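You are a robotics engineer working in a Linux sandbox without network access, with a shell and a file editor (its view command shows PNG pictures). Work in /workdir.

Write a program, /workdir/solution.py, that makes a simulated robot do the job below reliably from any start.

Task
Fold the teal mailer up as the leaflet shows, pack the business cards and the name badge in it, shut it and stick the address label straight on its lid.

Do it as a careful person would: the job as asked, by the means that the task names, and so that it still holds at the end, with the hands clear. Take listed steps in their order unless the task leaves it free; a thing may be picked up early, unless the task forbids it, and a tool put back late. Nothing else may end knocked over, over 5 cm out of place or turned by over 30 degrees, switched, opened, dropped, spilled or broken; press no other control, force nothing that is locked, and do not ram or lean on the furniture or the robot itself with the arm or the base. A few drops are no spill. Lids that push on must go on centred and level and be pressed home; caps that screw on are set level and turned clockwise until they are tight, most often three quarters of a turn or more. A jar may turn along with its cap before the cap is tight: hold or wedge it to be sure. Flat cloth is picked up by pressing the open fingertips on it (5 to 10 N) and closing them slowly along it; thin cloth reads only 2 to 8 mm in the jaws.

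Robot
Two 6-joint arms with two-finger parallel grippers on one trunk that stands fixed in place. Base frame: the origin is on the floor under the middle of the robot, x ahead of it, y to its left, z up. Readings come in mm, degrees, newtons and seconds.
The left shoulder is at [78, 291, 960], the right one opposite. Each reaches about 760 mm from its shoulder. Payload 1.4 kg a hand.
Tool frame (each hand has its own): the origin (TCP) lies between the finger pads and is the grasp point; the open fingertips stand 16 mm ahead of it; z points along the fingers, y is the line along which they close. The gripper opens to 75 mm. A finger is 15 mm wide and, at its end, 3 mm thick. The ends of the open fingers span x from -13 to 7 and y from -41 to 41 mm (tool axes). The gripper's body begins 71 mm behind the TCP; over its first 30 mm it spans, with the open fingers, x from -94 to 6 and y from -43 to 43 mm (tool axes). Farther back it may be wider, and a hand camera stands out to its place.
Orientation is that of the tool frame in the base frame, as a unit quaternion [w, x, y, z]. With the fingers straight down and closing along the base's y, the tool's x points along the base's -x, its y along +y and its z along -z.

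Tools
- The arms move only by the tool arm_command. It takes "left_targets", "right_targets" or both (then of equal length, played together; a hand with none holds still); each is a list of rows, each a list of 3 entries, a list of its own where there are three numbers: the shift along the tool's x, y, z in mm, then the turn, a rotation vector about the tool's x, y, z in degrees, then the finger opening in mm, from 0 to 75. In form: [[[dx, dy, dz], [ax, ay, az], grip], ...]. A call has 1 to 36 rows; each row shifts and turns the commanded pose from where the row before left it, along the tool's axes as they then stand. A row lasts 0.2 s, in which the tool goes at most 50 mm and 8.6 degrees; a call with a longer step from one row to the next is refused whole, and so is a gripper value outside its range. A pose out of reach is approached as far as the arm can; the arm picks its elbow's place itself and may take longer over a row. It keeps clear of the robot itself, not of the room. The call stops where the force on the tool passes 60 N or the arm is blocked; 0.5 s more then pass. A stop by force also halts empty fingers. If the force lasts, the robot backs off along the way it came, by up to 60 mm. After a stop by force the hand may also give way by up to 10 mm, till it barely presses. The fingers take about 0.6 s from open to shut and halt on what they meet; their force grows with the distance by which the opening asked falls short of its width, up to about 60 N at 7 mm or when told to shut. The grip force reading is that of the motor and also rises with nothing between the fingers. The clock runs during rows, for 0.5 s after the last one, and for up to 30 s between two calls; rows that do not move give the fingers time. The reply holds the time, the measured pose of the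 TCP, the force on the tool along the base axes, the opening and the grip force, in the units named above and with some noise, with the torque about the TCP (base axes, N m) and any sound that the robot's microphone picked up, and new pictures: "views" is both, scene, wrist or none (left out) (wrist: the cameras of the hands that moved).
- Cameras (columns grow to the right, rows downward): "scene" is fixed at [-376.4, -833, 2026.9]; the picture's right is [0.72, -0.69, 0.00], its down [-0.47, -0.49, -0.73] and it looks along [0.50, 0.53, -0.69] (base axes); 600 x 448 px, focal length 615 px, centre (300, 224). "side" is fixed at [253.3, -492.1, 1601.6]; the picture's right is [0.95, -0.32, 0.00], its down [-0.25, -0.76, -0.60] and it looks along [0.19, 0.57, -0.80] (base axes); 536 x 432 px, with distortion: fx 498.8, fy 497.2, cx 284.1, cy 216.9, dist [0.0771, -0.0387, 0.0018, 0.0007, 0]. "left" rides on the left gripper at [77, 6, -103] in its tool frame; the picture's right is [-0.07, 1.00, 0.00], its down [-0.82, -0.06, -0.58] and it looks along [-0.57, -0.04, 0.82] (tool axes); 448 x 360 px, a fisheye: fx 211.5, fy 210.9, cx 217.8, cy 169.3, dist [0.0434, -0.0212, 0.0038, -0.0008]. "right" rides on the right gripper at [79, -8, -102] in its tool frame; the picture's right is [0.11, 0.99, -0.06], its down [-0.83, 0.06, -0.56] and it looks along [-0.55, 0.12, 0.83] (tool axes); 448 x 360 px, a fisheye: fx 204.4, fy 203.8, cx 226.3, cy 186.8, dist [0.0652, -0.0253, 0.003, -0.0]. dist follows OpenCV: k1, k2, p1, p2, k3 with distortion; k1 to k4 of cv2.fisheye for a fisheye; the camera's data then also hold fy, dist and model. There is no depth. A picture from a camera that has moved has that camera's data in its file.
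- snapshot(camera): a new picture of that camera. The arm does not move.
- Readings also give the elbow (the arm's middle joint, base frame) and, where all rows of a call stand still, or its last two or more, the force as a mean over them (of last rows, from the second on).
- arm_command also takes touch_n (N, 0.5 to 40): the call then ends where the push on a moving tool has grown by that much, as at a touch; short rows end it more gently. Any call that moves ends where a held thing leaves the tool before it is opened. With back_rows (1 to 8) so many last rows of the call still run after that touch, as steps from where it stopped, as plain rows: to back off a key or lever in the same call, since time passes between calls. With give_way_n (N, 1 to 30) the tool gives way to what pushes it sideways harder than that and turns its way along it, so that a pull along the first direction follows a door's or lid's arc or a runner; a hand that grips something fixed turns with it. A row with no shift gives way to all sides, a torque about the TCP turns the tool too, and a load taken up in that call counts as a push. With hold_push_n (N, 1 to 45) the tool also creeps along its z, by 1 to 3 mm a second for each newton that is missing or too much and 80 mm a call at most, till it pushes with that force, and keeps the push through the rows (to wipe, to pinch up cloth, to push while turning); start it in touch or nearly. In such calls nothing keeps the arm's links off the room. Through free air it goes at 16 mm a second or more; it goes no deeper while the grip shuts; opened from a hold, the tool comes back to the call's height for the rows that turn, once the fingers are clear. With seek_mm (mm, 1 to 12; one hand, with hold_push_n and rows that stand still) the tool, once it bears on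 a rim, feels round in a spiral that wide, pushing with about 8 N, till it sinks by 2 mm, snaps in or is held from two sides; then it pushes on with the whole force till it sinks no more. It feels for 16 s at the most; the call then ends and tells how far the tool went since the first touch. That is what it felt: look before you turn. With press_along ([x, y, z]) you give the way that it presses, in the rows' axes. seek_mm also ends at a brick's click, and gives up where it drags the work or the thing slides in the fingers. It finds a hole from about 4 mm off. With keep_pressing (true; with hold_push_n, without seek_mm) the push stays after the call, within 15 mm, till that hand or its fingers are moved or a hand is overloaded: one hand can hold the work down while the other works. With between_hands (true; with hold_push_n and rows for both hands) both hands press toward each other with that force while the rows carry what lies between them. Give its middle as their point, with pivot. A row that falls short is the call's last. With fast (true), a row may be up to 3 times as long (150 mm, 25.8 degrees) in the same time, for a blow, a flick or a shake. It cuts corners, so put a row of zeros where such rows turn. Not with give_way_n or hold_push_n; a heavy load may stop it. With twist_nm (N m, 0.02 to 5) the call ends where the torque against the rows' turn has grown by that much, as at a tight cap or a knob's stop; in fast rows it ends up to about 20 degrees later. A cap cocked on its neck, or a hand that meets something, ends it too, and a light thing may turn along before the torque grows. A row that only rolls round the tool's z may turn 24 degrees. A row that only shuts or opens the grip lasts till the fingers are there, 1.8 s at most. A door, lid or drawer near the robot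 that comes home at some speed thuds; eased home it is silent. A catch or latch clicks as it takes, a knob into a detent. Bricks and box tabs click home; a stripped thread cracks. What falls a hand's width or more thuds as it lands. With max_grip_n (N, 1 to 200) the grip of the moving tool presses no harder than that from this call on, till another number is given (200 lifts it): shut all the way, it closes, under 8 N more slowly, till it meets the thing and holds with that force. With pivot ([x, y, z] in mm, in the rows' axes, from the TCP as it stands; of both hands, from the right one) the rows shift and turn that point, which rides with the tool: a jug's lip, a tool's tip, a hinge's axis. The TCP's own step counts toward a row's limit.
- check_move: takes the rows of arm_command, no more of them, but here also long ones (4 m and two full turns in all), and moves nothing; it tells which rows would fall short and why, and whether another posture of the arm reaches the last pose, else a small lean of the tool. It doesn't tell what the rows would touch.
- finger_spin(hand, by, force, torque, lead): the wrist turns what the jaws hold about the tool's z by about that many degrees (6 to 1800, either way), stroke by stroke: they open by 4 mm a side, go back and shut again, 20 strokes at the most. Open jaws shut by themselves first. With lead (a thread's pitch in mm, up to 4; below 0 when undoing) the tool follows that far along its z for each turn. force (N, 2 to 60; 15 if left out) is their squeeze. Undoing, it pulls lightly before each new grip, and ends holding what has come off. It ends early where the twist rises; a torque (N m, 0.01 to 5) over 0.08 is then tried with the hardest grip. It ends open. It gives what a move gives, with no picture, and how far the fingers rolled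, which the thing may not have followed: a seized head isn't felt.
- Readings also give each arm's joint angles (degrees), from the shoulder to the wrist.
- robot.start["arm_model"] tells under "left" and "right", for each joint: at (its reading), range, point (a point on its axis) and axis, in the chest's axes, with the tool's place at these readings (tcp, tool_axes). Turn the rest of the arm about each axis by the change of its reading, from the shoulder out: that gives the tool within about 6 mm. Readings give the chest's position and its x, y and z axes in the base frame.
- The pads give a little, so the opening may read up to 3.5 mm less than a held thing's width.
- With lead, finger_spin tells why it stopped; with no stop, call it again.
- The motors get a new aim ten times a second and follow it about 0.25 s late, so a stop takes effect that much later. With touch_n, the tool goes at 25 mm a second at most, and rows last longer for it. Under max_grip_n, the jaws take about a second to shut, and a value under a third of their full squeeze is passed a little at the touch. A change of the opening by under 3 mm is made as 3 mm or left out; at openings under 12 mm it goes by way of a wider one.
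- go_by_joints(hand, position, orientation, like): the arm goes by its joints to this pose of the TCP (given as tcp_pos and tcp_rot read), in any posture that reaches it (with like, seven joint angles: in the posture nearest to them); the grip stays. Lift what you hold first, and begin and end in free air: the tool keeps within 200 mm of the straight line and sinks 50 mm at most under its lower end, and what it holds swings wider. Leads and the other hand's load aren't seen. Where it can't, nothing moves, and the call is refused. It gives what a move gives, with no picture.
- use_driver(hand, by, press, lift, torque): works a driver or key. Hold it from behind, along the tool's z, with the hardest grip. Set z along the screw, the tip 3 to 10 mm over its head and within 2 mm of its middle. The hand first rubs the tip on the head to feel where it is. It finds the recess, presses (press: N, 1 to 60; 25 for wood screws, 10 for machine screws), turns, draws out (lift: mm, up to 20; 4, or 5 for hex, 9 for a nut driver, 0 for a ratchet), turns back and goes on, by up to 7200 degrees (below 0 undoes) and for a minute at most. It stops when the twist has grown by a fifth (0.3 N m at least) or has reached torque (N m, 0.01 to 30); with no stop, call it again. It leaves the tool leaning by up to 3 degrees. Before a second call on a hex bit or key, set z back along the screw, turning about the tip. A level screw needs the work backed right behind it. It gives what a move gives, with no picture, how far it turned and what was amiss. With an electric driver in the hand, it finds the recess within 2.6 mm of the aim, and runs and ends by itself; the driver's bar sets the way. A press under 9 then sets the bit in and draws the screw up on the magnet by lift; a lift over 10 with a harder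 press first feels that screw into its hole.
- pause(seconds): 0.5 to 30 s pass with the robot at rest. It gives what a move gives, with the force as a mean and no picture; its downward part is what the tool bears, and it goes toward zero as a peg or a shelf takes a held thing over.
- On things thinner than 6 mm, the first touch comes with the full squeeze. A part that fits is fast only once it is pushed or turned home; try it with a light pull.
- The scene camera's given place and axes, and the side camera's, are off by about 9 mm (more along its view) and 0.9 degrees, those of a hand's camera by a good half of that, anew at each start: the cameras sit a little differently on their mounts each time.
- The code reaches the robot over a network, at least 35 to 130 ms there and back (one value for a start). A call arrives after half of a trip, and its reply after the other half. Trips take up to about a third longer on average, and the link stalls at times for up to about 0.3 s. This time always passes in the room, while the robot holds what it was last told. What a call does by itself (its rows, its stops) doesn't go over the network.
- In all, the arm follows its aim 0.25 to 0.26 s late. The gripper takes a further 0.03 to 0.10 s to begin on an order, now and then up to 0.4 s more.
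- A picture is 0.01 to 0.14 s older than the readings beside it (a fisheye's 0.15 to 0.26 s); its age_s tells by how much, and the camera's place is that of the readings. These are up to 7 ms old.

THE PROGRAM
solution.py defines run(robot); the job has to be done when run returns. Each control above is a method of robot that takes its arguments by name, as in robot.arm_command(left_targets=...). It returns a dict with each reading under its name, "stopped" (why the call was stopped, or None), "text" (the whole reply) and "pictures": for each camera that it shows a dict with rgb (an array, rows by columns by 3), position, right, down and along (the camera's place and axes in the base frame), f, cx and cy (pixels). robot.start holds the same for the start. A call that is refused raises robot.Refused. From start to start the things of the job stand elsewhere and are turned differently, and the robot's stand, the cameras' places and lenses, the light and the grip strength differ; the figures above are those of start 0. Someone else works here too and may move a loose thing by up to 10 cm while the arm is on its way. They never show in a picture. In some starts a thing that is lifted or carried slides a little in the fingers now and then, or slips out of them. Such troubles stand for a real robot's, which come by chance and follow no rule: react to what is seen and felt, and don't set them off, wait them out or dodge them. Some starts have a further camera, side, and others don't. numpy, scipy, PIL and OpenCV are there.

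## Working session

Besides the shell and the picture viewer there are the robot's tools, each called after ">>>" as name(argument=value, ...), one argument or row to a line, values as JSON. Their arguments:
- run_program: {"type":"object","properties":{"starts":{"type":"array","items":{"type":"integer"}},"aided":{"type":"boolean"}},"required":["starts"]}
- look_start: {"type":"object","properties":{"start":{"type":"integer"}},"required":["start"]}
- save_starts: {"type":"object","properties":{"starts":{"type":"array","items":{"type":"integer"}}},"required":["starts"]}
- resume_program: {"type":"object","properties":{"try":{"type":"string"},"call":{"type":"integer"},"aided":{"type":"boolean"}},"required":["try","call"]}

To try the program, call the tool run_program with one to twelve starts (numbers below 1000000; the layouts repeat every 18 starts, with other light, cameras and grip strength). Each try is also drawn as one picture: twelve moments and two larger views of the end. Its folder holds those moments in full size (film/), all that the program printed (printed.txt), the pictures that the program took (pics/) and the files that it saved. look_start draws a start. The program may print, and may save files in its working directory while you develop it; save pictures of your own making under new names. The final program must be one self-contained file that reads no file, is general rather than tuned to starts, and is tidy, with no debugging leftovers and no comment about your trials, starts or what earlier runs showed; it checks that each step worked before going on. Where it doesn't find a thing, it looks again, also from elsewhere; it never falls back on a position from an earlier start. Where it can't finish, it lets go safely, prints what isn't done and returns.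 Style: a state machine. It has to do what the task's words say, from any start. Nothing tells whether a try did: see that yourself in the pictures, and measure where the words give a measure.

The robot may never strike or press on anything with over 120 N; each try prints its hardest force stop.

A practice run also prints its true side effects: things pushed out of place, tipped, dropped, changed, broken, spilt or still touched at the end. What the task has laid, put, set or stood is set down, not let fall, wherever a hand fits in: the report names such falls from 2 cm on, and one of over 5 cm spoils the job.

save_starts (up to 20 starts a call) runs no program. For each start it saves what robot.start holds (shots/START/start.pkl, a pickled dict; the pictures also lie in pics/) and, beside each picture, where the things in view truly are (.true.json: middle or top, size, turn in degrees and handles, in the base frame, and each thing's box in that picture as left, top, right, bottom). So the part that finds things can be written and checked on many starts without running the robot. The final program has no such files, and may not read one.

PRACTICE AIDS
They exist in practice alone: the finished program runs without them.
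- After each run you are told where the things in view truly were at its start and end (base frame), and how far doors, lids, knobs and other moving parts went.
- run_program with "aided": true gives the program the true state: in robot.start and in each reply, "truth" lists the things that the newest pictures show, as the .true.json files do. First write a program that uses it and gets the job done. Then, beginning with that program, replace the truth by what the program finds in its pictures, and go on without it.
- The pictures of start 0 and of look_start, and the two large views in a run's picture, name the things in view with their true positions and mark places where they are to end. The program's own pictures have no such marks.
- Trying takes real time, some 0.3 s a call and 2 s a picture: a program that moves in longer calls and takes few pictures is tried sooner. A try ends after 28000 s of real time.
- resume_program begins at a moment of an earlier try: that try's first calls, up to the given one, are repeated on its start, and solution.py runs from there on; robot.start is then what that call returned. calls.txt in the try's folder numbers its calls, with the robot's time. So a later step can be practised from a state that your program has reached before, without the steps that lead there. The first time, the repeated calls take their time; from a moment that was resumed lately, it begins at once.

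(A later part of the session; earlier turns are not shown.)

```bash
cd /workdir/s; cat 70_moves.py
```

```text
# ------------------------------------------------------------------- moves in the mailer's frame

Step = namedtuple('Step', 'hand ways routed width rest folds firm steer', defaults=(False, None, 0, {}, False, 0))
Step.__doc__ = """Part of a script. routed: the first waypoint is reached on a planned way. width: the
opening that has to be read after it. rest: seconds to wait then. folds: the creases' new angles.
firm: the hand pushes on till it has really reached the last waypoint. steer: the force that the
hand may add to keep to every waypoint."""
ONE_WALL, DOUBLE_WALL = (0.4, 5.0), (3.0, 16.0)
SPRING = 0.6            # the part of a bend that stays in a crease
FIRST_PEAK = 118        # as far as a wrist can twist the front wall
SET_TIME = 12           # how long a crease is held overbent


def tip(x, y, z, along, camera=(0, -1, 0)):
    """A fingertip pose, by its place, the way the fingers point and the side the camera is on."""
    return shift(x, y, z) @ facing(along, camera)


def down(newtons):
    return 0, 0, -newtons


def leaning(hand, x, y, z, lean):
    """A pose with the jaws closing along y and the hand leaning out to its own side."""
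    return tip(x, y, z, (-SIDE[hand] * lean, 0, -1), (SIDE[hand], 0, 0))


def hold_down(hand, x, y, opening, force, tilt=0.0):
    """Steps that press the card to the bench, and that leave it; with a tilt the hand leans to the front."""
    high, low, on = (shift(SIDE[hand] * x, y, z) @ turn(X, tilt) @ leaning(hand, 0, 0, 0, 0.8) for z in (70, 9, 1))
    return ([Step(hand, [Way(high, opening), Way(low, opening, speed=20), Way(on, opening), Way(on, opening, force)], True)],
            [Step(hand, [Way(on, opening), Way(high, opening, speed=20)])])


def pinch(hand, pose, opening=34, distance=60):
    return [Step(hand, [Way(pose @ shift(0, 0, -distance), opening), Way(pose, opening)] + [Way(pose)] * 4, True, ONE_WALL)]


def unpinch(hand, pose, opening=26, distance=60):
    return [Step(hand, [Way(pose)] + [Way(pose, opening)] * 3 + [Way(pose @ shift(0, 0, -distance), opening, speed=18)])]


def on_front_wall(hand, angle):
    return shift(0, -HALF_DEPTH, 0) @ turn(X, 90 - angle) @ leaning(hand, SIDE[hand] * 52, 0, 32, 0.75)


def carry_script(hand, mailer, move):
    """Takes the mailer by its front wall and sets it down so much farther on."""
    hold, raised = on_front_wall(hand, mailer['front']), shift(0, 0, 5)
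    return pinch(hand, hold) + [Step(hand, [Way(raised @ hold), Way(raised @ move @ hold)], width=ONE_WALL)] + unpinch(hand, move @ hold)


def first_fold_script(hand, mailer, tilt):
    """One open finger's flat lifts the jutting edge of the front wall; then the jaws shut on it and twist it on."""
    def at(angle, opening=0.0, push=0.0, out=0.0, above=0.0):
        edge = place(shift(SIDE[hand] * 36, -HALF_DEPTH - out, above) @ turn(X, -angle) @ shift(0, -WALL, 0))
        depth = np.interp(angle, (62, 78), (min(WIDE_OPEN * sin(tilt) - 4, 25), 24))
        slope = np.interp(angle + 2 * above, (0, 78, 180), (tilt, 12, -90))
        return Way(shift(*edge) @ turn(X, slope) @ leaning(hand, 0, opening / 2, -depth, 0.35), opening, (0, push, 0), 12 if out else 6)

    hold, leave = hold_down(OTHER[hand], 0, 40, 52, (0, -2.5, -22))
    start, rest = np.clip(mailer['front'], 0, 60), 66
    lift = [at(a, np.interp(a, (20, 78), (WIDE_OPEN, 20)), np.interp(a, (12, 45, 78), (6, 3.5, 2.3))) for a in np.linspace(start, 78, 8)]
    return (hold + [Step(hand, [at(start, lift[0].grip, 0, 7, above) for above in (42, 20, 0)] + lift[:1] + lift
                         + [at(78, 10, 2)] * 2 + [at(78)] * 3, True, ONE_WALL)]
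            + leave + [Step(OTHER[hand], [Way(leaning(OTHER[hand], -SIDE[hand] * 120, 0, 110, 0.8), 44, speed=24)]),
                       Step(hand, [at(angle) for angle in np.linspace(78, FIRST_PEAK, 5)], width=ONE_WALL, rest=SET_TIME),
                       Step(hand, [at(angle) for angle in np.linspace(FIRST_PEAK, 78, 4)], folds={'front': rest})] + unpinch(hand, at(78).pose))


def front_script(hand, mailer, peak):
    """A fingertip bends the front wall over, while the other hand holds the blank in line with it."""
    def at(angle, above=0.0):
        wall = shift(SIDE[hand] * 26, -HALF_DEPTH, above) @ turn(X, -angle)
        return Way(tip(*place(wall @ shift(0, -42, -4)), (-SIDE[hand] * 0.55, 0.3, -1), (SIDE[hand], 0, 0)), 0,
                   np.interp(angle, (75, 118, 150), (0, 2.6, 3.2)) * wall[:3, 2], 10)

    hold, leave = hold_down(OTHER[hand], 0, 75, 60, (0, -1.5, -22))
    start = mailer['front'] - 28
    return hold + [Step(hand, [at(start, 55)] + [at(a) for a in np.linspace(start, peak, 10)], True, rest=SET_TIME, firm=True),
                   Step(hand, [at(a) for a in np.linspace(peak, 58, 6)] + [at(58, 50)], folds={'front': SPRING * peak})] + leave


def under_flap(hand, angle, x=60, above=0.0, radius=188):
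    s, ahead = SIDE[hand], np.interp(angle, (60, 90), (0.45, 0.1))
    return tip(s * x, HALF_DEPTH + radius * cos(angle) + 8 * sin(min(angle, 90)), radius * sin(angle) - 20 * max(cos(angle), 0) + above,
               (-s * 0.7, ahead, -np.interp(angle, (8, 20, 28, 52), (0.6, 0.15, 0.25, 0.6))), (-s * ahead, -0.7, 0))


def lift_lid_script(hand, mailer):
    """The other hand tips the blank up by its front wall, so that this one gets under the flap and raises the lid."""
    other, s = OTHER[hand], SIDE[hand]
    wall = on_front_wall(other, mailer['front'])
    tipped = shift(-s * 220, 0, 3) @ turn(Y, -s * 8.5) @ shift(s * 220, 0, 0) @ wall
    hold, leave = hold_down(other, 30, 8, 0, (0, 1, -15), 16)
    return (pinch(other, wall)
            + [Step(hand, [Way(under_flap(hand, 8, 122, 70)), Way(under_flap(hand, 8, 122, -3))], True),
               Step(other, [Way(tipped, speed=9)], width=ONE_WALL),
               Step(hand, [Way(under_flap(hand, 8, 60, -3)), Way(under_flap(hand, 13, 54), speed=9)]),
               Step(other, [Way(wall, speed=9)])]
            + unpinch(other, wall) + hold
            + [Step(hand, [Way(under_flap(hand, a, 54), speed=16) for a in (20, 28, 40, 52, 70, 86, 102)], rest=SET_TIME),
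               Step(hand, [Way(under_flap(hand, a), speed=20) for a in (80, 60, 38)] + [Way(under_flap(hand, 38, 135))], folds={'back': 46})]
            + leave)


def back_script(hand, mailer, peak=None):
    """A fingertip tips the lid forward; with a peak it then slides down to the back wall and bends that over."""
    def at(angle, radius=188, push=0.0, x=60):
        return Way(under_flap(hand, angle, x, 0, radius), 0, (0, -min(push, 0.8), -push), 20 - 2 * push)

    hold, leave = hold_down(OTHER[hand], 192, 0, 60, down(14))
    start = mailer['back'] + 0.7 * mailer['lid'] - 12
    tipping = [at(start, x=135)] + [at(a) for a in np.linspace(start, 104, 7)]
    away = [at(80), at(65), at(65, x=135)]
    if peak is None:
        return hold + [Step(hand, tipping + away, True, folds={'back': 88})] + leave
    bending = [at(120, 188, 0.4), at(136, 188, 0.6), at(137, 125, 1.2), at(141, 88, 2.4), at(peak, 76, 4)]
    return hold + [Step(hand, tipping + bending, True, rest=SET_TIME, firm=True),
                   Step(hand, [at(138, 85, 1.2), at(120, 110, 0.4), at(100, 150)] + away, folds={'back': SPRING * peak, 'lid': 5, 'front': 74})] + leave


# By the ear's angle: how the fingers point inward and backward, their roll, and the fingertip's height.
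EAR_SWEEP = {'front': np.array([(60, 0.8, 0.75, 0, 12), (132, 0.8, 0.35, 0, 12)]),
             'back': np.array([(30, 0.9, 0.1, 0, 12), (60, 0.9, 0.75, 0, 13), (82, 0.95, 1.3, 18, 15), (105, 0.95, 1.3, 18, 15),
                               (135, 0.45, 1.15, 0, 12)])}


def ear_steps(hand, end, start, peak):
    """A fingertip sweeps an ear round its crease, low down where the card is stiffest."""
    s, k = SIDE[hand], {'front': -1, 'back': 1}[end]

    def at(angle, out=0.0, above=0.0):
        inward, backward, roll, z = (np.interp(angle, EAR_SWEEP[end][:, 0], column) for column in EAR_SWEEP[end].T[1:])
        radius = np.interp(angle, (100, 132), (38, 42))
        return Way(tip(s * (98.4 + radius * cos(angle) + out), k * (HALF_DEPTH - radius * sin(angle)), z + above, (-s * inward, backward, -1))
                   @ turn(Z, s * roll), speed=10)

    first = start - 36
    return [Step(hand, [at(first, 60, 22), at(first, 35)] + [at(a) for a in np.linspace(first, peak, 8)], True, rest=SET_TIME),
            Step(hand, [at(a) for a in np.linspace(peak, 55, 4)] + [at(55, 60, 22)], folds={f'{hand} {end} ear': 90})]


def ears_script(hand, mailer, peaks):
    other = OTHER[hand]
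    wall, upright = on_front_wall(other, mailer['front']), on_front_wall(other, 88)
    steps = pinch(other, wall) + [Step(other, [Way(upright, force=down(5))])]
    for end, peak in peaks.items():
        steps += ear_steps(hand, end, mailer[f'{hand} {end} ear'], peak)
    return steps + unpinch(other, wall)


def astride_side(hand, x, z, lean):
    """A pose with the jaws closing across a side wall, leaning out by so many degrees."""
    return tip(SIDE[hand] * x, 0, z, (-SIDE[hand] * sin(lean), np.interp(lean, (45, 63), (0.84, 0.4)), -cos(lean)))


def side_script(hand, mailer):
    """Gets under a side panel, stands it up and rolls its inner half down over the ears."""
    other, s = OTHER[hand], SIDE[hand]
    wall, upright = on_front_wall(other, mailer['front']), on_front_wall(other, 89)

    def under(angle, out=0.0):
        return Way(astride_side(hand, 103 + out + radius * cos(angle), radius * sin(angle), np.interp(angle, (40, 75), (63, 50))))

    def fork(lean, opening, z, inward, downward):
        return [Way(astride_side(hand, 102 - opening / 2 * cos(lean), z + opening / 2 * sin(lean), lean), opening, (-s * inward, 0, -downward), 8)] * 3

    steps, start, radius = pinch(other, wall), 40, 95
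    if mailer[f'{hand} outer'] < 35:
        edge, roll = (HALF_WIDTH, 19) if mailer[f'{other} outer'] > 45 else (220, 13)
        rolled = shift(-s * edge, 0, 0) @ turn(Y, -s * roll) @ shift(s * edge, 0, 0)
        steps += [Step(hand, [Way(astride_side(hand, 246, 64, 63))], True),
                  Step(other, [Way(upright), Way(rolled @ on_front_wall(other, 76), speed=7)], width=ONE_WALL),
                  Step(hand, [under(start)])]
    else:
        start, radius = max(mailer[f'{hand} outer'] - 28, 20), 44
        steps += [Step(hand, [under(start, 45), under(start)], True)]
    return steps + [
        Step(other, [Way(upright, speed=6), Way(upright, force=down(9))], width=ONE_WALL),
        Step(hand, [under(a) for a in np.linspace(start, 90, 5)] + fork(50, 50, 45, 0.5, 0) + fork(25, 50, 45, 0.5, 0.8) + fork(5, 48, 40, 0.3, 1.3)
             + fork(0, 38, 28, 0.3, 1.3) + fork(0, 25, 29, 0, 0.6), folds={f'{hand} outer': 90, f'{hand} top': 87, f'{hand} inner': 93})
    ] + unpinch(other, upright) + [Step(other, [Way(leaning(other, -s * 170, -60, 120, 0.75), 26, speed=24)])]


def squeeze_step(hand, opening):
    pose = astride_side(hand, 98, 29, 2)
    return Step(hand, [Way(pose, opening, speed=8)] * 3 + [Way(pose)] * 5, width=DOUBLE_WALL)


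def lever_steps(hand):
    """The jaws lean on the doubled side wall more and more, which shears its tabs into their slots."""
    return [Step(hand, [Way(astride_side(hand, 98 + 1.1 * lean, 29, -lean), 0, down(min(0.55 * lean, 15)), 8)])
            for lean in (13, 20, 26, 31, 35, 39, 43, 47)]


def leave_side(hand, opening):
    return [Step(hand, [Way(astride_side(hand, 98, 34, 0), opening), Way(shift(0, -22, 0) @ astride_side(hand, 98, 90, 0), opening, speed=18)])]


def on_lid(hand, x, beyond, lean, lid=-3.0, twist=0.0):
    """A pinch on the raised lid, so far beyond the flap's crease."""
    crease = shift(SIDE[hand] * x, HALF_DEPTH + 1, WALL) @ turn(X, lid) @ shift(0, 0, LID_DEPTH)
    return crease @ turn(X, twist) @ leaning(hand, 0, 0, beyond, lean)


def wing_script(hand, mailer, peak):
    """One hand steadies the lid while the other's fingertip sweeps a wing round."""
    other, s = OTHER[hand], SIDE[hand]
    lid = mailer['back'] + mailer['lid'] - 90

    def at(angle, radius=36.0):
        heading = 17 + 0.4 * max(0, angle - 40)
        return Way(tip(s * (LID_HALF_WIDTH + radius * cos(angle)), 61 - radius * sin(angle), 120,
                       (-s * cos(heading), sin(heading), -0.4)), speed=10)

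    first = mailer[f'{hand} wing'] - 45
    clear, hold = on_lid(other, 120, 36, 1.2, lid), on_lid(other, 55, -14, 1.2, lid)
    return [Step(other, [Way(clear, 45), Way(hold, 45)] + [Way(hold)] * 4 + [Way(on_lid(other, 55, -14, 1.2), force=down(3))], True, ONE_WALL),
            Step(hand, [Way(shift(s * 55, 0, 0) @ at(first, 42).pose), at(first, 42)] + [at(a) for a in np.linspace(first + 20, peak, 9)],
                 True, rest=SET_TIME),
            Step(hand, [at(150), at(120, 42), at(85, 50), at(60, 90)], folds={f'{hand} wing': 97}),
            Step(other, [Way(hold)] + [Way(hold, 45)] * 3 + [Way(clear, 45, speed=18)])]


def flap_script(hand, mailer, peak):
    """One hand pinches the tuck flap and twists it forward, while the other holds the box."""
    def at(twist, lid=mailer['back'] + mailer['lid'] - 90):
        return on_lid(hand, 20, 18, 1.0, lid, twist)

    other, start, rest = OTHER[hand], mailer['flap'], SPRING * peak
    wall = on_front_wall(other, 90)
    bend = [Way(at(twist, np.interp(twist, (0, 60, 110), (-3, -14, -24))), 0, (0, 0.6, -2), 8) for twist in np.linspace(start, peak, 5)]
    return (pinch(other, wall) + [Step(other, [Way(wall, force=down(9))])] + pinch(hand, at(start), 45, 85)
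            + [Step(hand, bend, width=ONE_WALL, rest=SET_TIME, folds={'flap': rest, 'lid': 0})]
            + unpinch(hand, at(rest, 0), 20, 75) + unpinch(other, wall))


def tuck_stages(lid, flap):
    """The way of tucking in: the lid's angle, the flap's, how far down the flap the finger is, and the hand's tilt.

    A lid that stands stiffly bears a fingertip on the flap's face. One that hangs ajar would give way
    to that, so there the finger's flat draws the flap in by its edge."""
    if lid < 36:
        held = 1.5 * max(lid, 0) + 2
        tilt = 5 + 0.45 * held
        corners = [(lid, flap, 42, tilt), (held, 84, 42, tilt), (held, 114, 38, tilt)]
    else:
        corners = [(lid, flap, 62, np.clip(lid + flap - 100, 3, 20)), (50, max(flap, 72), 65, 13), (49, 92, 65, 17), (47, 115, 64, 20), (49, 116, 42, 27)]
    corners = np.array(corners + [(58, 116, 38, 30), (70, 115, 33, 26), (76, 110, 24, 15), (83, 102, 11, 6)])
    return np.vstack([np.linspace(a, b, 1 + int(norm((b - a) * [1.3, 1, 1, 0]) / 9), endpoint=False)
                      for a, b in zip(corners, corners[1:])] + [corners[-1]])


def shut_script(hand, mailer):
    """One finger bends the flap in and the other steers the lid down, while the other hand backs the box."""
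    hinge = shift(-SIDE[hand] * 20, HALF_DEPTH, WALL)

    def by_flap(lid, flap, radius, tilt, slack=0.0, above=0.0):
        near = (place(turn(X, lid) @ shift(0, 0, LID_DEPTH) @ turn(X, flap) @ shift(0, 1.5, min(radius, FLAP)))
                + place(turn(X, tilt) @ shift(0, 0, min(FLAP - radius, 0))))
        span = (1 - near @ [0, cos(lid), sin(lid)]) / cos(lid - tilt)
        opening = min(span + slack, WIDE_OPEN)
        return Way(hinge @ shift(*near + above * UP) @ turn(X, tilt) @ leaning(hand, 0, (opening - slack * (radius > FLAP)) / 2, 0, 0.3), opening, speed=7)

    def on_top(push, above=0.0):
        return Way(leaning(hand, place(hinge)[X], -36, WALL + above, 0.3), 62, down(push), 7 + above / 6)

    def behind(x, gap, z, push=0.0):
        return Way(tip(-s * x, HALF_DEPTH + 5 + gap, z, (s * 0.9, -0.03, -1)), 0, down(push))

    other, s = OTHER[hand], SIDE[hand]
    stages = tuck_stages(mailer['back'] + mailer['lid'] - 90, mailer['flap'])
    return [Step(other, [behind(150, 30, 50), behind(25, 16, 10), behind(25, 0, 6), behind(25, 0, 0), behind(25, 0, 0, 10)], True),
            Step(hand, [by_flap(*stages[0], 10, above) for above in (40, 2)], True),
            Step(hand, [by_flap(*stage) for stage in stages[1:]], steer=7),
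            Step(hand, [on_top(3), on_top(8)], rest=SET_TIME),
            Step(hand, [on_top(0), on_top(0, 70)], folds={'lid': 88, 'flap': 92}),
            Step(other, [behind(25, 0, 0), behind(25, 16, 12), behind(150, 30, 50)])]


def press_steps(hand, x, y, push, z=WALL + 2):
    high, on = (leaning(hand, x, y, z + above, 0.6) for above in (40, 0))
    return [Step(hand, [Way(high), Way(on), Way(on, force=down(push)), Way(on), Way(high, speed=20)], True)]
```

```bash
cd /workdir/s; cat 74_worker.py
```

```text
# ------------------------------------------------------------------------------ playing scripts

LEANS = np.array([0, -6, 6, -12, 12, -18, 18, -24, 24.0])      # about the line on which the jaws close
NO_LEAN = LEANS[:1]
TIP_SPHERES = np.r_[0:4, 10:14]


def key_ways(script, hand):
    """Poses and openings that stand for all of a hand's waypoints."""
    ways = [way for step in script if step.hand == hand for way in step.ways]
    marks = np.array([(way.pose[:3] * [70, 70, 70, 1]).ravel() for way in ways])
    chosen = [0]
    while (gaps := norm(marks[:, None] - marks[chosen], axis=-1).min(1)).max() > 22:
        chosen.append(gaps.argmax())
    return np.array([ways[k].pose for k in chosen]), np.array([ways[k].grip for k in chosen])


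class Worker:
    """Judges where a script can be played, and plays it."""

    def __init__(self, hands):
        self.hands, self.bench = hands, hands.bench

    def strains(self, hand, poses, grips, ignoring, frames=None, blocks=()):
        """For each pose: 0 if it is well in reach and clear of everything, else the more the worse."""
        joints, margin = joints_for(hand, poses)
        centres, radii = body_spheres(hand, joints, grips)
        gaps = (self.bench.distance(centres, ignoring) - radii).min(-1)
        above = np.delete(self.bench.above_top(centres) - radii, TIP_SPHERES, -1).min(-1)
        for block in blocks:
            hand_gaps = distance_to_block(carry(inv(frames), centres), *block) - radii
            gaps = np.minimum(gaps, 7 + np.delete(hand_gaps, TIP_SPHERES, -1).min(-1) / 3)
        return 4 * np.maximum(6 - margin, 0) + 3 * np.maximum(12 - gaps, 0) + 3 * np.maximum(2 - above, 0)

    def judge(self, script, frames, ignoring, leans=NO_LEAN, blocks=()):
        """For each frame, the strain of a script played there, and each hand's best lean."""
        total, best, frames = 0, {}, frames[..., None, :, :]
        for hand in {step.hand for step in script}:
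            poses, grips = key_ways(script, hand)
            strains = np.array([self.strains(hand, frames @ poses @ turn(Y, lean), grips, ignoring, frames, blocks).max(-1)
                                + 0.3 * abs(lean) for lean in leans])
            total, best[hand] = total + strains.min(0), leans[strains.argmin(0)]
        return total, best

    def judge_at_mailer(self, script, sites, leans=LEANS):
        """Judges a script in the mailer's frame; a lid that it leaves standing is in the wrists' way."""
        bent = [PANEL[name] for step in script for name in step.folds]
        standing = MOVED_BY[:, PANEL['lid']] & ~MOVED_BY[:, bent].any(1)
        blocks = list(itertools.compress(self.bench.mailer.moved(np.eye(4)).blocks(), standing))
        return self.judge(script, sites, (MAILER,) + ITEMS, leans, blocks)

    def sweeps(self, script, frame, leans):
        """For each hand, the spheres (x, y, z, radius) that cover its arm's way through a script."""
        spheres = {}
        for hand, lean in leans.items():
            poses, grips = key_ways(script, hand)
            centres, radii = body_spheres(hand, joints_for(hand, frame @ poses @ turn(Y, lean))[0], grips)
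            spheres[hand] = np.c_[centres.reshape(-1, 3), np.tile(radii, len(poses))]
        return spheres

    def withdraw(self, hand):
        """Lets go of the mailer, if the hand is at it, and draws the fingers out the way they point."""
        arm = self.hands[hand]
        arm.squeeze = FULL_SQUEEZE
        if self.bench.clearance(*arm.spheres(arm.joints, arm.width)) > 20:
            return
        here, opening = arm.pose, min(arm.width + 22, WIDE_OPEN) if arm.width > arm.aim.grip + 0.3 else arm.width
        poses = shift(*(60 * unit(UP * np.c_[[0.3, 0.8, 2, 6]] - here[:3, 2])).T) @ here
        strains = self.strains(hand, poses, opening, (MAILER,) + ITEMS)
        self.hands.follow(hand, [Way(here, arm.aim.grip)] + [Way(here, opening)] * 3 + [Way(poses[strains.argmin()], opening)])

    def play(self, script, frame, leans=None):
        for step in script:
            lean = turn(Y, leans[step.hand] if leans else 0)
            ways = [way._replace(pose=frame @ way.pose @ lean, force=frame[:3, :3] @ way.force) for way in step.ways]
            if step.routed:
                self.hands.go(step.hand, ways[0].pose, ways[0].grip)
                self.hands.settle(step.hand)
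                ways = ways[1:]
            if step.steer:
                self.hands.steer(step.hand, ways, step.steer)
            else:
                self.hands.follow(step.hand, ways)
            if step.firm:
                self.hands.press_on(step.hand)
            if step.width and not step.width[0] < self.hands[step.hand].width < step.width[1]:
                raise Setback(f'the {step.hand} hand does not hold what it should')
            if step.rest:
                self.hands.wait(step.rest)
            self.bench.mailer = self.bench.mailer.folded(step.folds)
```

```bash
cd /workdir/s; cat 80_job.py
```

```text
# ---------------------------------------------------------------------------- the state machine

SITES = np.array(list(itertools.product(np.arange(335, 486, 15.0), np.arange(-240, 241, 24.0), np.arange(-114, -65, 8.0))))
OVERHANG = 21           # of the front wall over the bench's edge, for the first fold
LABEL_SEATS = shift(15, 0, WALL + CARD) @ turn(Z, np.array([90, -90]))
LABEL_SAG = 6           # degrees by which it hangs from the jaws
CLEARING_TILTS, PACKING_TILTS, OVER_WALL = (20, 30, 10, 0, 38, -10, 45), (36, 32, 40), 68
STATES = ('survey', 'lay_out_blank', 'fold_front', 'fold_back', 'fold_ears', 'fold_sides', 'pack',
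          'fold_wings', 'fold_flap', 'shut', 'take_label', 'stick_label', 'press_label', 'inspect')
PATIENCE = 14           # visits that one state may have


class Job:
    """Each state is a method that does a part of the job, or sees it done, and names the next state."""

    def __init__(self, robot):
        self.bench = Bench()
        self.hands = Hands(robot, self.bench)
        self.eyes, self.worker = Eyes(self.hands), Worker(self.hands)
        self.slider = Slider(self.worker)
        self.state, self.visits, self.shaken = 'survey', Counter(), False
        self.peaks, self.locked, self.packed = {}, set(), set()
        self.label_grip = self.label_home = None

    @property
    def mailer(self):
        return self.bench.mailer

    def run(self):
        while self.state != 'done':
            self.visits[self.state] += 1
            if self.visits[self.state] > PATIENCE:
                self.give_up()
                return
            self.advance()

    def advance(self):
        try:
            if self.shaken:
                self.recover()
            self.state = getattr(self, self.state)()
        except Setback as setback:
            print(f'{self.state}: {setback}')
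            self.shaken = True

    def recover(self):
        """Frees the hands after a setback and looks at the mailer anew."""
        self.free_hands()
        if self.mailer:
            self.eyes.watch(PANEL)
        if self.hands[RIGHT].load:
            self.lay_aside(self.swept_by(self.mailer.pose[None]))
        self.shaken = False

    def give_up(self):
        print('Not done:', ', '.join(STATES[STATES.index(self.state):]).replace('_', ' '))
        for step in (self.recover, self.return_label, lambda: self.hands.park(LEFT), lambda: self.hands.park(RIGHT)):
            try:
                step()
            except Setback as setback:
                print(f'letting go: {setback}')

    def free_hands(self):
        if self.hands[RIGHT].has_lost_item():
            item, self.hands[RIGHT].load = self.hands[RIGHT].held(), None
            self.eyes.note(item._replace(pose=shift(*place(item.pose)[:2], self.bench.height + item.size[Z])))
        for hand in sorted(HANDS, key=lambda hand: -place(self.hands[hand].pose)[Z]):
            if self.hands[hand].load is None:
                self.worker.withdraw(hand)

    # ---- choosing where to work

    def loose_items(self):
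        return [self.bench.things[name] for name in ITEMS if name not in self.packed]

    def site_costs(self, sites):
        """How poor these places are for the mailer as it is, whatever is to be done there."""
        points = carry(sites, self.mailer.moved(np.eye(4)).edges()[0][::5])
        gaps = self.bench.distance(points, (MAILER,) + ITEMS).min(1)
        crowding = sum(distance_to_block(points, *item.block()).min(1) < 15 for item in self.loose_items())
        return 3 * np.maximum(15 - gaps, 0) + 8 * crowding

    def best_site(self, scripts, sites, fits_here, leans=LEANS):
        """The best pose for the mailer (None: where it is) and the best of the scripts to play there."""
        x, y = place(sites)[:, X], place(sites)[:, Y]
        costs = self.site_costs(sites)
        liking = 0.06 * np.abs(x - 395) + 0.025 * np.abs(y) + 0.12 * np.abs(yaw_of(sites) + 90 - 0.6 * atan(y, x))
        few = np.argsort(costs + liking)[:90:2]
        sites, costs = sites[few], costs[few] + (30 if 20 < self.mailer['back'] < 50 else 10) + 0.5 * liking[few]
        if fits_here:
            sites, costs = np.concatenate([sites, self.mailer.pose[None]]), np.r_[costs, 0]
        totals = np.array([costs + self.worker.judge_at_mailer(script, sites, leans)[0] + 2 * rank for rank, script in enumerate(scripts)])
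        choice, site = np.unravel_index(totals.argmin(), totals.shape)
        LOG('site', choice, place(sites[site]), yaw_of(sites[site]), totals.min(), totals[:, -1] if fits_here else '')
        return None if fits_here and site == len(sites) - 1 else sites[site], choice

    def bring_mailer(self, scripts, leans=LEANS):
        """Takes the mailer to where one of the scripts can be played, and tells which."""
        def supported(poses):
            floor = carry(poses, [(x, -HALF_DEPTH, 0) for x in (-HALF_WIDTH, HALF_WIDTH)])
            return self.bench.inset(floor).min(-1)

        sites = shift(SITES[:, 0], SITES[:, 1], place(self.mailer.pose)[Z]) @ turn(Z, SITES[:, 2])
        site, choice = self.best_site(scripts, sites[supported(sites) > 10], supported(self.mailer.pose) > 0, leans)
        if site is not None:
            self.carry_mailer(site)
        return choice

    def work_on_mailer(self, scripts, later=(), leans=LEANS):
        return self.perform(scripts[self.bring_mailer([script + list(later) for script in scripts], leans)], later, leans=leans)

    def perform(self, script, later=(), path=None, leans=LEANS):
        """Makes room for a script and for the mailer's path, and plays the script; gives the hands' leans."""
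        frame = self.mailer.pose
        leans = self.worker.judge_at_mailer(script + list(later), frame, leans)[1]
        sweeps = self.worker.sweeps(script, frame, leans)
        self.make_room(np.vstack(list(sweeps.values()) + ([] if path is None else [self.swept_by(path)])))
        for hand in sweeps:
            self.hands.make_way(hand, frame @ key_ways(script, hand)[0])
        LOG('leans', leans)
        self.worker.play(script, frame, leans)
        return leans

    def swept_by(self, path):
        points = carry(path, self.mailer.moved(np.eye(4)).edges()[0][::4]).reshape(-1, 3)
        return np.c_[points, np.full(len(points), 4)]

    def carry_mailer(self, site):
        here = self.mailer.pose
        scripts = [carry_script(hand, self.mailer, inv(here) @ site) for hand in HANDS]
        script = min(scripts, key=lambda script: self.worker.judge_at_mailer(script, here)[0])
        self.perform(script, path=blend(here, site, np.linspace(0, 1, 8)))
        self.bench.mailer = self.mailer.moved(site)
        self.eyes.watch()

    def make_room(self, spheres):
        """Sets aside the items that lie in the way of these spheres (x, y, z, radius)."""
        for name in [item.name for item in self.loose_items()]:
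            if (distance_to_block(spheres[:, :3], *self.bench.things[name].block()) - spheres[:, 3]).min() < 10:
                self.set_aside(name, spheres)

    # ---- handling the items

    def grip_costs(self, item, poses, tilts):
        """The grips (half turn, tilt) with these tilts, and how hard each is with the item at each of these poses."""
        grips = list(itertools.product((0, 180), tilts))
        ignoring = (item.name, MAILER) if self.mailer['front'] < 20 else (item.name,)
        return grips, np.array([tilts.index(tilt) + self.worker.judge(pick_script(RIGHT, item, on_item(item, half_turn, tilt)), poses, ignoring)[0]
                                for half_turn, tilt in grips])

    def pick_up(self, item, tilts):
        """Picks an item up, if a grip with one of these tilts is in reach; tells whether one was."""
        grips, costs = self.grip_costs(item, item.pose, tilts)
        half_turn, tilt = grips[costs.argmin()]
        LOG('easiest', half_turn, tilt, costs.min())
        if costs.min() > 20:
            return False
        hover, *take = pick_script(RIGHT, item, on_item(item, half_turn, tilt))
        self.worker.play([hover], item.pose)
        if not self.eyes.still_there(item.name, RIGHT):
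            raise Setback(f'the {item.name} moved')
        self.hands[RIGHT].squeeze = GENTLE_SQUEEZE
        self.worker.play(take, item.pose)
        self.hands[RIGHT].load = item._replace(pose=inv(on_item(item, 0, tilt)))
        del self.bench.things[item.name]
        return True

    def put_down(self, seat, depth):
        item = self.hands[RIGHT].load
        *lower, leave = put_script(RIGHT, item, inv(item.pose), depth)
        self.worker.play(lower, seat)
        self.hands[RIGHT].load, self.hands[RIGHT].squeeze = None, FULL_SQUEEZE
        self.eyes.note(item._replace(pose=seat))
        self.worker.play([leave], seat)

    def best_rake(self, item):
        """The cost, script and frame of the best way to draw an item to where it can be gripped."""
        headings = np.arange(0, 360, 10.0)
        frames, options = rake_frames(item, headings), []
        for length in (50, 100):
            paths = shift(*(-np.linspace(0.4 * length, length + 15, 5)[:, None] * frames[:, None, :3, 0]).T) @ item.pose
            outline = np.vstack([item._replace(pose=np.eye(4)).corners()[1::2], np.zeros(3)])
            points = carry(paths, outline)
            room = np.minimum(self.bench.distance(points, (item.name,)), self.bench.inset(points) - 15).min((0, 2))
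            ends = shift(*-length * frames[:, :3, 0].T) @ item.pose
            costs = (3 * np.maximum(8 - room, 0) + 0.4 * np.minimum(self.grip_costs(item, ends, CLEARING_TILTS)[1].min(0), 60)
                     + 0.1 * np.maximum(norm((place(ends) - SHOULDER[RIGHT])[:, :2], axis=1) - 480, 0) + 3 * np.abs(sin(2 * headings)))
            for tilt, roll in itertools.product(range(0, 61, 5), (0, 90, -90, 180)):
                script = rake_script(RIGHT, length, tilt, roll)
                totals = costs + self.worker.judge(script, frames, (item.name,))[0] + abs(tilt - 10) / 8
                options.append((totals.min(), script, frames[totals.argmin()]))
        return min(options, key=lambda option: option[0])

    def set_aside(self, name, spheres):
        """Lays an item where it is easy to pick up and clear of these spheres."""
        self.hands.park(LEFT)
        for _ in range(5):
            item = self.eyes.find(name, RIGHT)
            if self.pick_up(item, CLEARING_TILTS):
                self.lay_aside(spheres)
                return
            neighbours = [other.name for other in self.loose_items() if other.name != name and apart(other.pose, item.pose)[0] < 200]
            cost, script, frame = self.best_rake(item)
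            LOG('rake', cost, place(item.pose), yaw_of(frame), place(script[1].ways[-1].pose)[X])
            if cost > 25 and neighbours and self.pick_up(self.eyes.find(neighbours[0], RIGHT), CLEARING_TILTS):
                self.lay_aside(np.vstack([spheres, np.r_[place(item.pose), 150]]))
            elif cost < 90:
                self.worker.play(script, frame)
                self.eyes.note(item._replace(pose=shift(*place(self.hands[RIGHT].pose - frame)[:2], 0) @ item.pose))
        raise Setback(f'the {name} cannot be picked up')

    def lay_aside(self, spheres):
        item = self.hands[RIGHT].load
        spots = level_points(np.arange(260, 640, 15.0), np.arange(-620, 60, 15.0), self.bench.height + item.size[Z]).reshape(-1, 3)
        out = (spots - SHOULDER[RIGHT]) * [1, 1, 0]
        seats = shift(*spots.T) @ turn(Z, atan(out[:, Y], out[:, X]))
        corners = carry(seats, item._replace(pose=np.eye(4)).corners()[1::2])
        low = spheres[spheres[:, Z] - spheres[:, 3] < self.bench.height + 40]
        room = np.min([self.bench.distance(corners).min(1), self.bench.distance(spots) - 25, self.bench.inset(corners).min(1) + 15,
                       [(distance_to_block(low[:, :3], seat, item.size / 2) - low[:, 3]).min() for seat in seats]], 0)
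        costs = (0.03 * np.maximum(55 - room, 0) ** 2 + 0.04 * np.abs(norm(out, axis=1) - 430) + 0.04 * np.abs(spots[:, Y] + 440)
                 + self.worker.judge(put_script(RIGHT, item, inv(item.pose), 35), seats, ())[0])
        LOG('aside', item.name, spots[costs.argmin()], costs.min(), room[costs.argmin()])
        self.put_down(seats[costs.argmin()], 35)

    def is_inside(self, item):
        return (np.abs(place(inv(self.mailer.pose) @ item.pose)[:2]) < (HALF_WIDTH, HALF_DEPTH)).all()

    def return_label(self):
        if self.hands[LEFT].load:
            self.worker.play(sum(lay_script(LEFT, *self.label_grip), []), self.label_home)
            self.hands[LEFT].load = None

    def lock_side(self, hand, leans):
        """Levers on a rolled side wall till its tabs click, and lets it go; tells whether they did."""
        arm, clicks = self.hands[hand], self.hands.clicks
        for _ in range(4):
            self.worker.play([squeeze_step(hand, min(arm.width + 3.5, 20))], self.mailer.pose, leans)
            if arm.width < 6.8:
                break
        for step in lever_steps(hand):
            home = self.hands.clicks >= clicks + 2
            self.worker.play([step], self.mailer.pose, leans)
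            if home:
                break
        self.hands.wait(6)
        slid = place(arm.pose - self.mailer.pose @ astride_side(hand, 98, 29, 0))
        self.bench.mailer = self.mailer.moved(shift(*slid[:2], 0) @ self.mailer.pose)
        self.hands.let_go(hand, 18)
        self.worker.play(leave_side(hand, arm.width), self.mailer.pose, leans)
        return self.hands.clicks > clicks

    def next_peak(self, crease, usual, wanted, most):
        """How far to overbend a crease: as usual at first, then by what the last bend fell short."""
        if crease in self.peaks and self.mailer[crease] > wanted - 30:
            usual = max(usual, self.peaks[crease] + (wanted - self.mailer[crease]) / SPRING)
        self.peaks[crease] = min(usual, most)
        return self.peaks[crease]

    # ---- the states

    def survey(self):
        self.eyes.survey()
        return 'lay_out_blank'

    def lay_out_blank(self):
        """Slides the blank till its front wall juts out over the bench's edge, and makes the first fold."""
        def overhangs(poses):
            return -self.bench.inset(carry(poses, [(x, -HALF_DEPTH - WALL, 0) for x in (-50, 50)]))

        if self.mailer['front'] > 50:
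            return 'fold_front'
        facing_edge = turn(Z, yaw_of(self.bench.corner) - 90)
        sites = shift(400, np.arange(-260, 261, 10.0), place(self.mailer.pose)[Z]) @ facing_edge
        sites = sites @ shift(0, overhangs(sites).mean(1) - OVERHANG, 0)
        scripts = [first_fold_script(hand, self.mailer, tilt) for tilt in (30, 26, 22, 19) for hand in HANDS]
        here = overhangs(self.mailer.pose)
        ready = here.min() > 14 or (self.mailer['front'] > 30 and abs(wrap(yaw_of(self.mailer.pose) + 90)) < 40)
        site, choice = self.best_site(scripts, sites, ready, LEANS[:3])
        if site is None:
            self.perform(scripts[choice], leans=LEANS[:3])
            self.eyes.watch(['front'])
        else:
            short = max(OVERHANG - here.min(), 0) * (apart(site, self.mailer.pose)[0] < 30 and here.min() > 0)
            path = self.slider.path(site @ shift(0, -short, 0))
            self.make_room(self.swept_by(path) + [0, 0, 0, 10])
            self.slider.slide(path)
            self.eyes.watch()
        return 'lay_out_blank'

    def fold_front(self):
        if self.mailer['front'] > 84 or self.peaks.get('front') == 165:
            return 'fold_back'
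        peak = self.next_peak('front', 149, 89, 165)
        self.work_on_mailer([front_script(hand, self.mailer, peak) for hand in HANDS])
        self.eyes.watch(['front'])
        return 'fold_front'

    def fold_back(self):
        if self.mailer['back'] > 87 or (self.mailer['back'] > 75 and self.peaks.get('back') == 165):
            return 'fold_ears'
        if self.mailer['back'] < 28:
            scripts = [lift_lid_script(hand, self.mailer) for hand in (RIGHT, LEFT)]
            sequels = [back_script(hand, self.mailer.folded({'back': 40}), 152) for hand in (RIGHT, LEFT)]
            self.perform(scripts[self.bring_mailer([script + sequel for script, sequel in zip(scripts, sequels)])])
        else:
            peak = self.next_peak('back', 152, 92, 165)
            self.work_on_mailer([back_script(hand, self.mailer, peak) for hand in (RIGHT, LEFT)])
        self.eyes.watch(['back', 'lid', 'front'])
        return 'fold_back'

    def fold_ears(self):
        for hand in HANDS:
            peaks = {end: self.next_peak(f'{hand} {end} ear', usual, 93, 162) for end, usual in (('back', 154), ('front', 144))
                     if hand not in self.locked and self.mailer[f'{hand} {end} ear'] < 84}
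            if peaks:
                self.work_on_mailer([ears_script(hand, self.mailer, peaks)])
                self.eyes.watch([f'{hand} back ear', f'{hand} front ear'])
                return 'fold_ears'
        self.eyes.fixed.update(name for name in PANEL if name.endswith('ear'))
        return 'fold_sides'

    def fold_sides(self):
        if not self.locked and self.mailer['back'] < 83.5 and self.visits['fold_sides'] % 2:
            self.work_on_mailer([back_script(hand, self.mailer) for hand in (RIGHT, LEFT)])
            self.eyes.watch(['back'])
            return 'fold_sides'
        for hand in (RIGHT, LEFT):
            if hand not in self.locked:
                leans = self.work_on_mailer([side_script(hand, self.mailer)], lever_steps(hand)[:3])
                clicked = self.lock_side(hand, leans)
                self.eyes.watch([f'{hand} {part}' for part in ('outer', 'top', 'inner')])
                if clicked and self.mailer[f'{hand} outer'] > 73:
                    self.locked.add(hand)
                    self.eyes.fixed.update(locked_side(hand))
                    self.bench.mailer = self.mailer.folded(locked_side(hand))
                return 'fold_sides'
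        return 'pack'

    def pack(self):
        for item in self.loose_items():
            seat = seat_in_mailer(item)
            self.bring_mailer([put_script(RIGHT, item, on_item(item, 0, PACKING_TILTS[0]), OVER_WALL, seat)], NO_LEAN)
            self.hands.park(LEFT)
            item = self.eyes.find(item.name, RIGHT)
            if self.is_inside(item):
                self.packed.add(item.name)
                del self.bench.things[item.name]
            elif self.pick_up(item, PACKING_TILTS):
                self.eyes.watch()
                self.hands.park(LEFT)
                self.put_down(self.mailer.pose @ seat, OVER_WALL)
                self.eyes.watch()
            else:
                self.set_aside(item.name, self.swept_by(self.mailer.pose[None]) + [0, 0, 0, 15 * self.visits['pack']])
            return 'pack'
        return 'fold_wings'

    def fold_wings(self):
        for hand in HANDS:
            if self.mailer[f'{hand} wing'] < 92:
                self.work_on_mailer([wing_script(hand, self.mailer, self.next_peak(f'{hand} wing', 174, 98, 195))])
                self.eyes.watch([f'{hand} wing'])
                return 'fold_wings'
        return 'fold_flap'

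    def fold_flap(self):
        if self.mailer['flap'] > 45:
            return 'shut'
        self.work_on_mailer([flap_script(hand, self.mailer, 110) for hand in HANDS])
        self.eyes.watch(['flap'])
        return 'fold_flap'

    def shut(self):
        if self.mailer['lid'] > 70:
            return 'take_label'
        self.work_on_mailer([shut_script(hand, self.mailer) for hand in (RIGHT, LEFT)], leans=NO_LEAN)
        self.eyes.watch(['lid', 'flap'])
        return 'shut'

    def lay_strains(self, swing, side):
        """How hard it is to lay the label with this grip, from the front and from the back."""
        return self.worker.judge(sum(lay_script(LEFT, swing, side), []), self.mailer.pose @ LABEL_SEATS, (MAILER,))[0]

    def take_label(self):
        self.hands.park(RIGHT)
        label = self.eyes.find(LABEL, LEFT)
        options = []
        for swing, side in itertools.product(range(-75, 76, 15), (1, -1)):
            cost = self.lay_strains(swing, side).min() + 0.25 * abs(swing)
            for pitch in range(30, 56, 5):
                peel = peel_script(LEFT, swing, pitch, side)
                options.append((cost + 0.4 * (pitch - 30) + self.worker.judge(peel, label.pose, (LABEL,))[0], peel, swing, side))
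        _, peel, swing, side = min(options, key=lambda option: option[0])
        LOG('label', swing, side, self.lay_strains(swing, side), self.worker.judge(peel, label.pose, (LABEL,))[0])
        self.worker.play(peel, label.pose)
        if self.eyes.still_there(LABEL, LEFT):
            raise Setback('the label has stayed on the feeder')
        self.hands[LEFT].load = label._replace(pose=inv(on_label(-27, 0, swing, -LABEL_SAG, side)))
        self.label_grip, self.label_home = (swing, side), self.bench.things.pop(LABEL).pose
        return 'stick_label'

    def stick_label(self):
        if self.hands[LEFT].load is None:
            return 'press_label'
        seat = LABEL_SEATS[self.lay_strains(*self.label_grip).argmin()]
        hover, lay, leave = lay_script(LEFT, *self.label_grip)
        self.worker.play(hover, self.mailer.pose @ seat)
        self.eyes.watch()
        frame = self.mailer.pose @ seat @ inv(self.eyes.slip_of_label(LEFT))
        self.worker.play(hover + lay, frame)
        self.eyes.note(Thing(STUCK_LABEL, self.mailer.pose @ seat, 1.0))
        self.hands[LEFT].load = None
        high, on = (leaning(RIGHT, *place(seat @ shift(16, 0, z)), 0.9) for z in (35, 1))
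        self.worker.play([Step(RIGHT, [Way(high), Way(on), Way(on, force=down(6))], True)], self.mailer.pose)
        self.worker.play(leave, frame)
        self.worker.play([Step(RIGHT, [Way(on), Way(high)])], self.mailer.pose)
        return 'press_label'

    def press_label(self):
        self.hands.park(LEFT)
        seat = inv(self.mailer.pose) @ self.eyes.find(STUCK_LABEL, RIGHT).pose
        for x, y in ((-5, 0), (-28, -16), (-28, 16), (28, 16), (28, -16)):
            self.worker.play(press_steps(RIGHT, *place(seat @ shift(x, y, 0))[:2], 5), self.mailer.pose)
        return 'inspect'

    def inspect(self):
        label = self.eyes.find(STUCK_LABEL, RIGHT)
        self.eyes.watch(['lid'])
        if self.mailer['lid'] < 80:
            print('Not done: the lid has come open.')
        askew = wrap(yaw_of(label.pose) - yaw_of(self.mailer.pose), 90)
        LOG('askew', askew, place(inv(self.mailer.pose) @ label.pose))
        if abs(askew) > 8:
            print(f'Not done: the label sits {abs(askew):.0f} degrees askew.')
        return 'done'


def run(robot):
    Job(robot).run()
```

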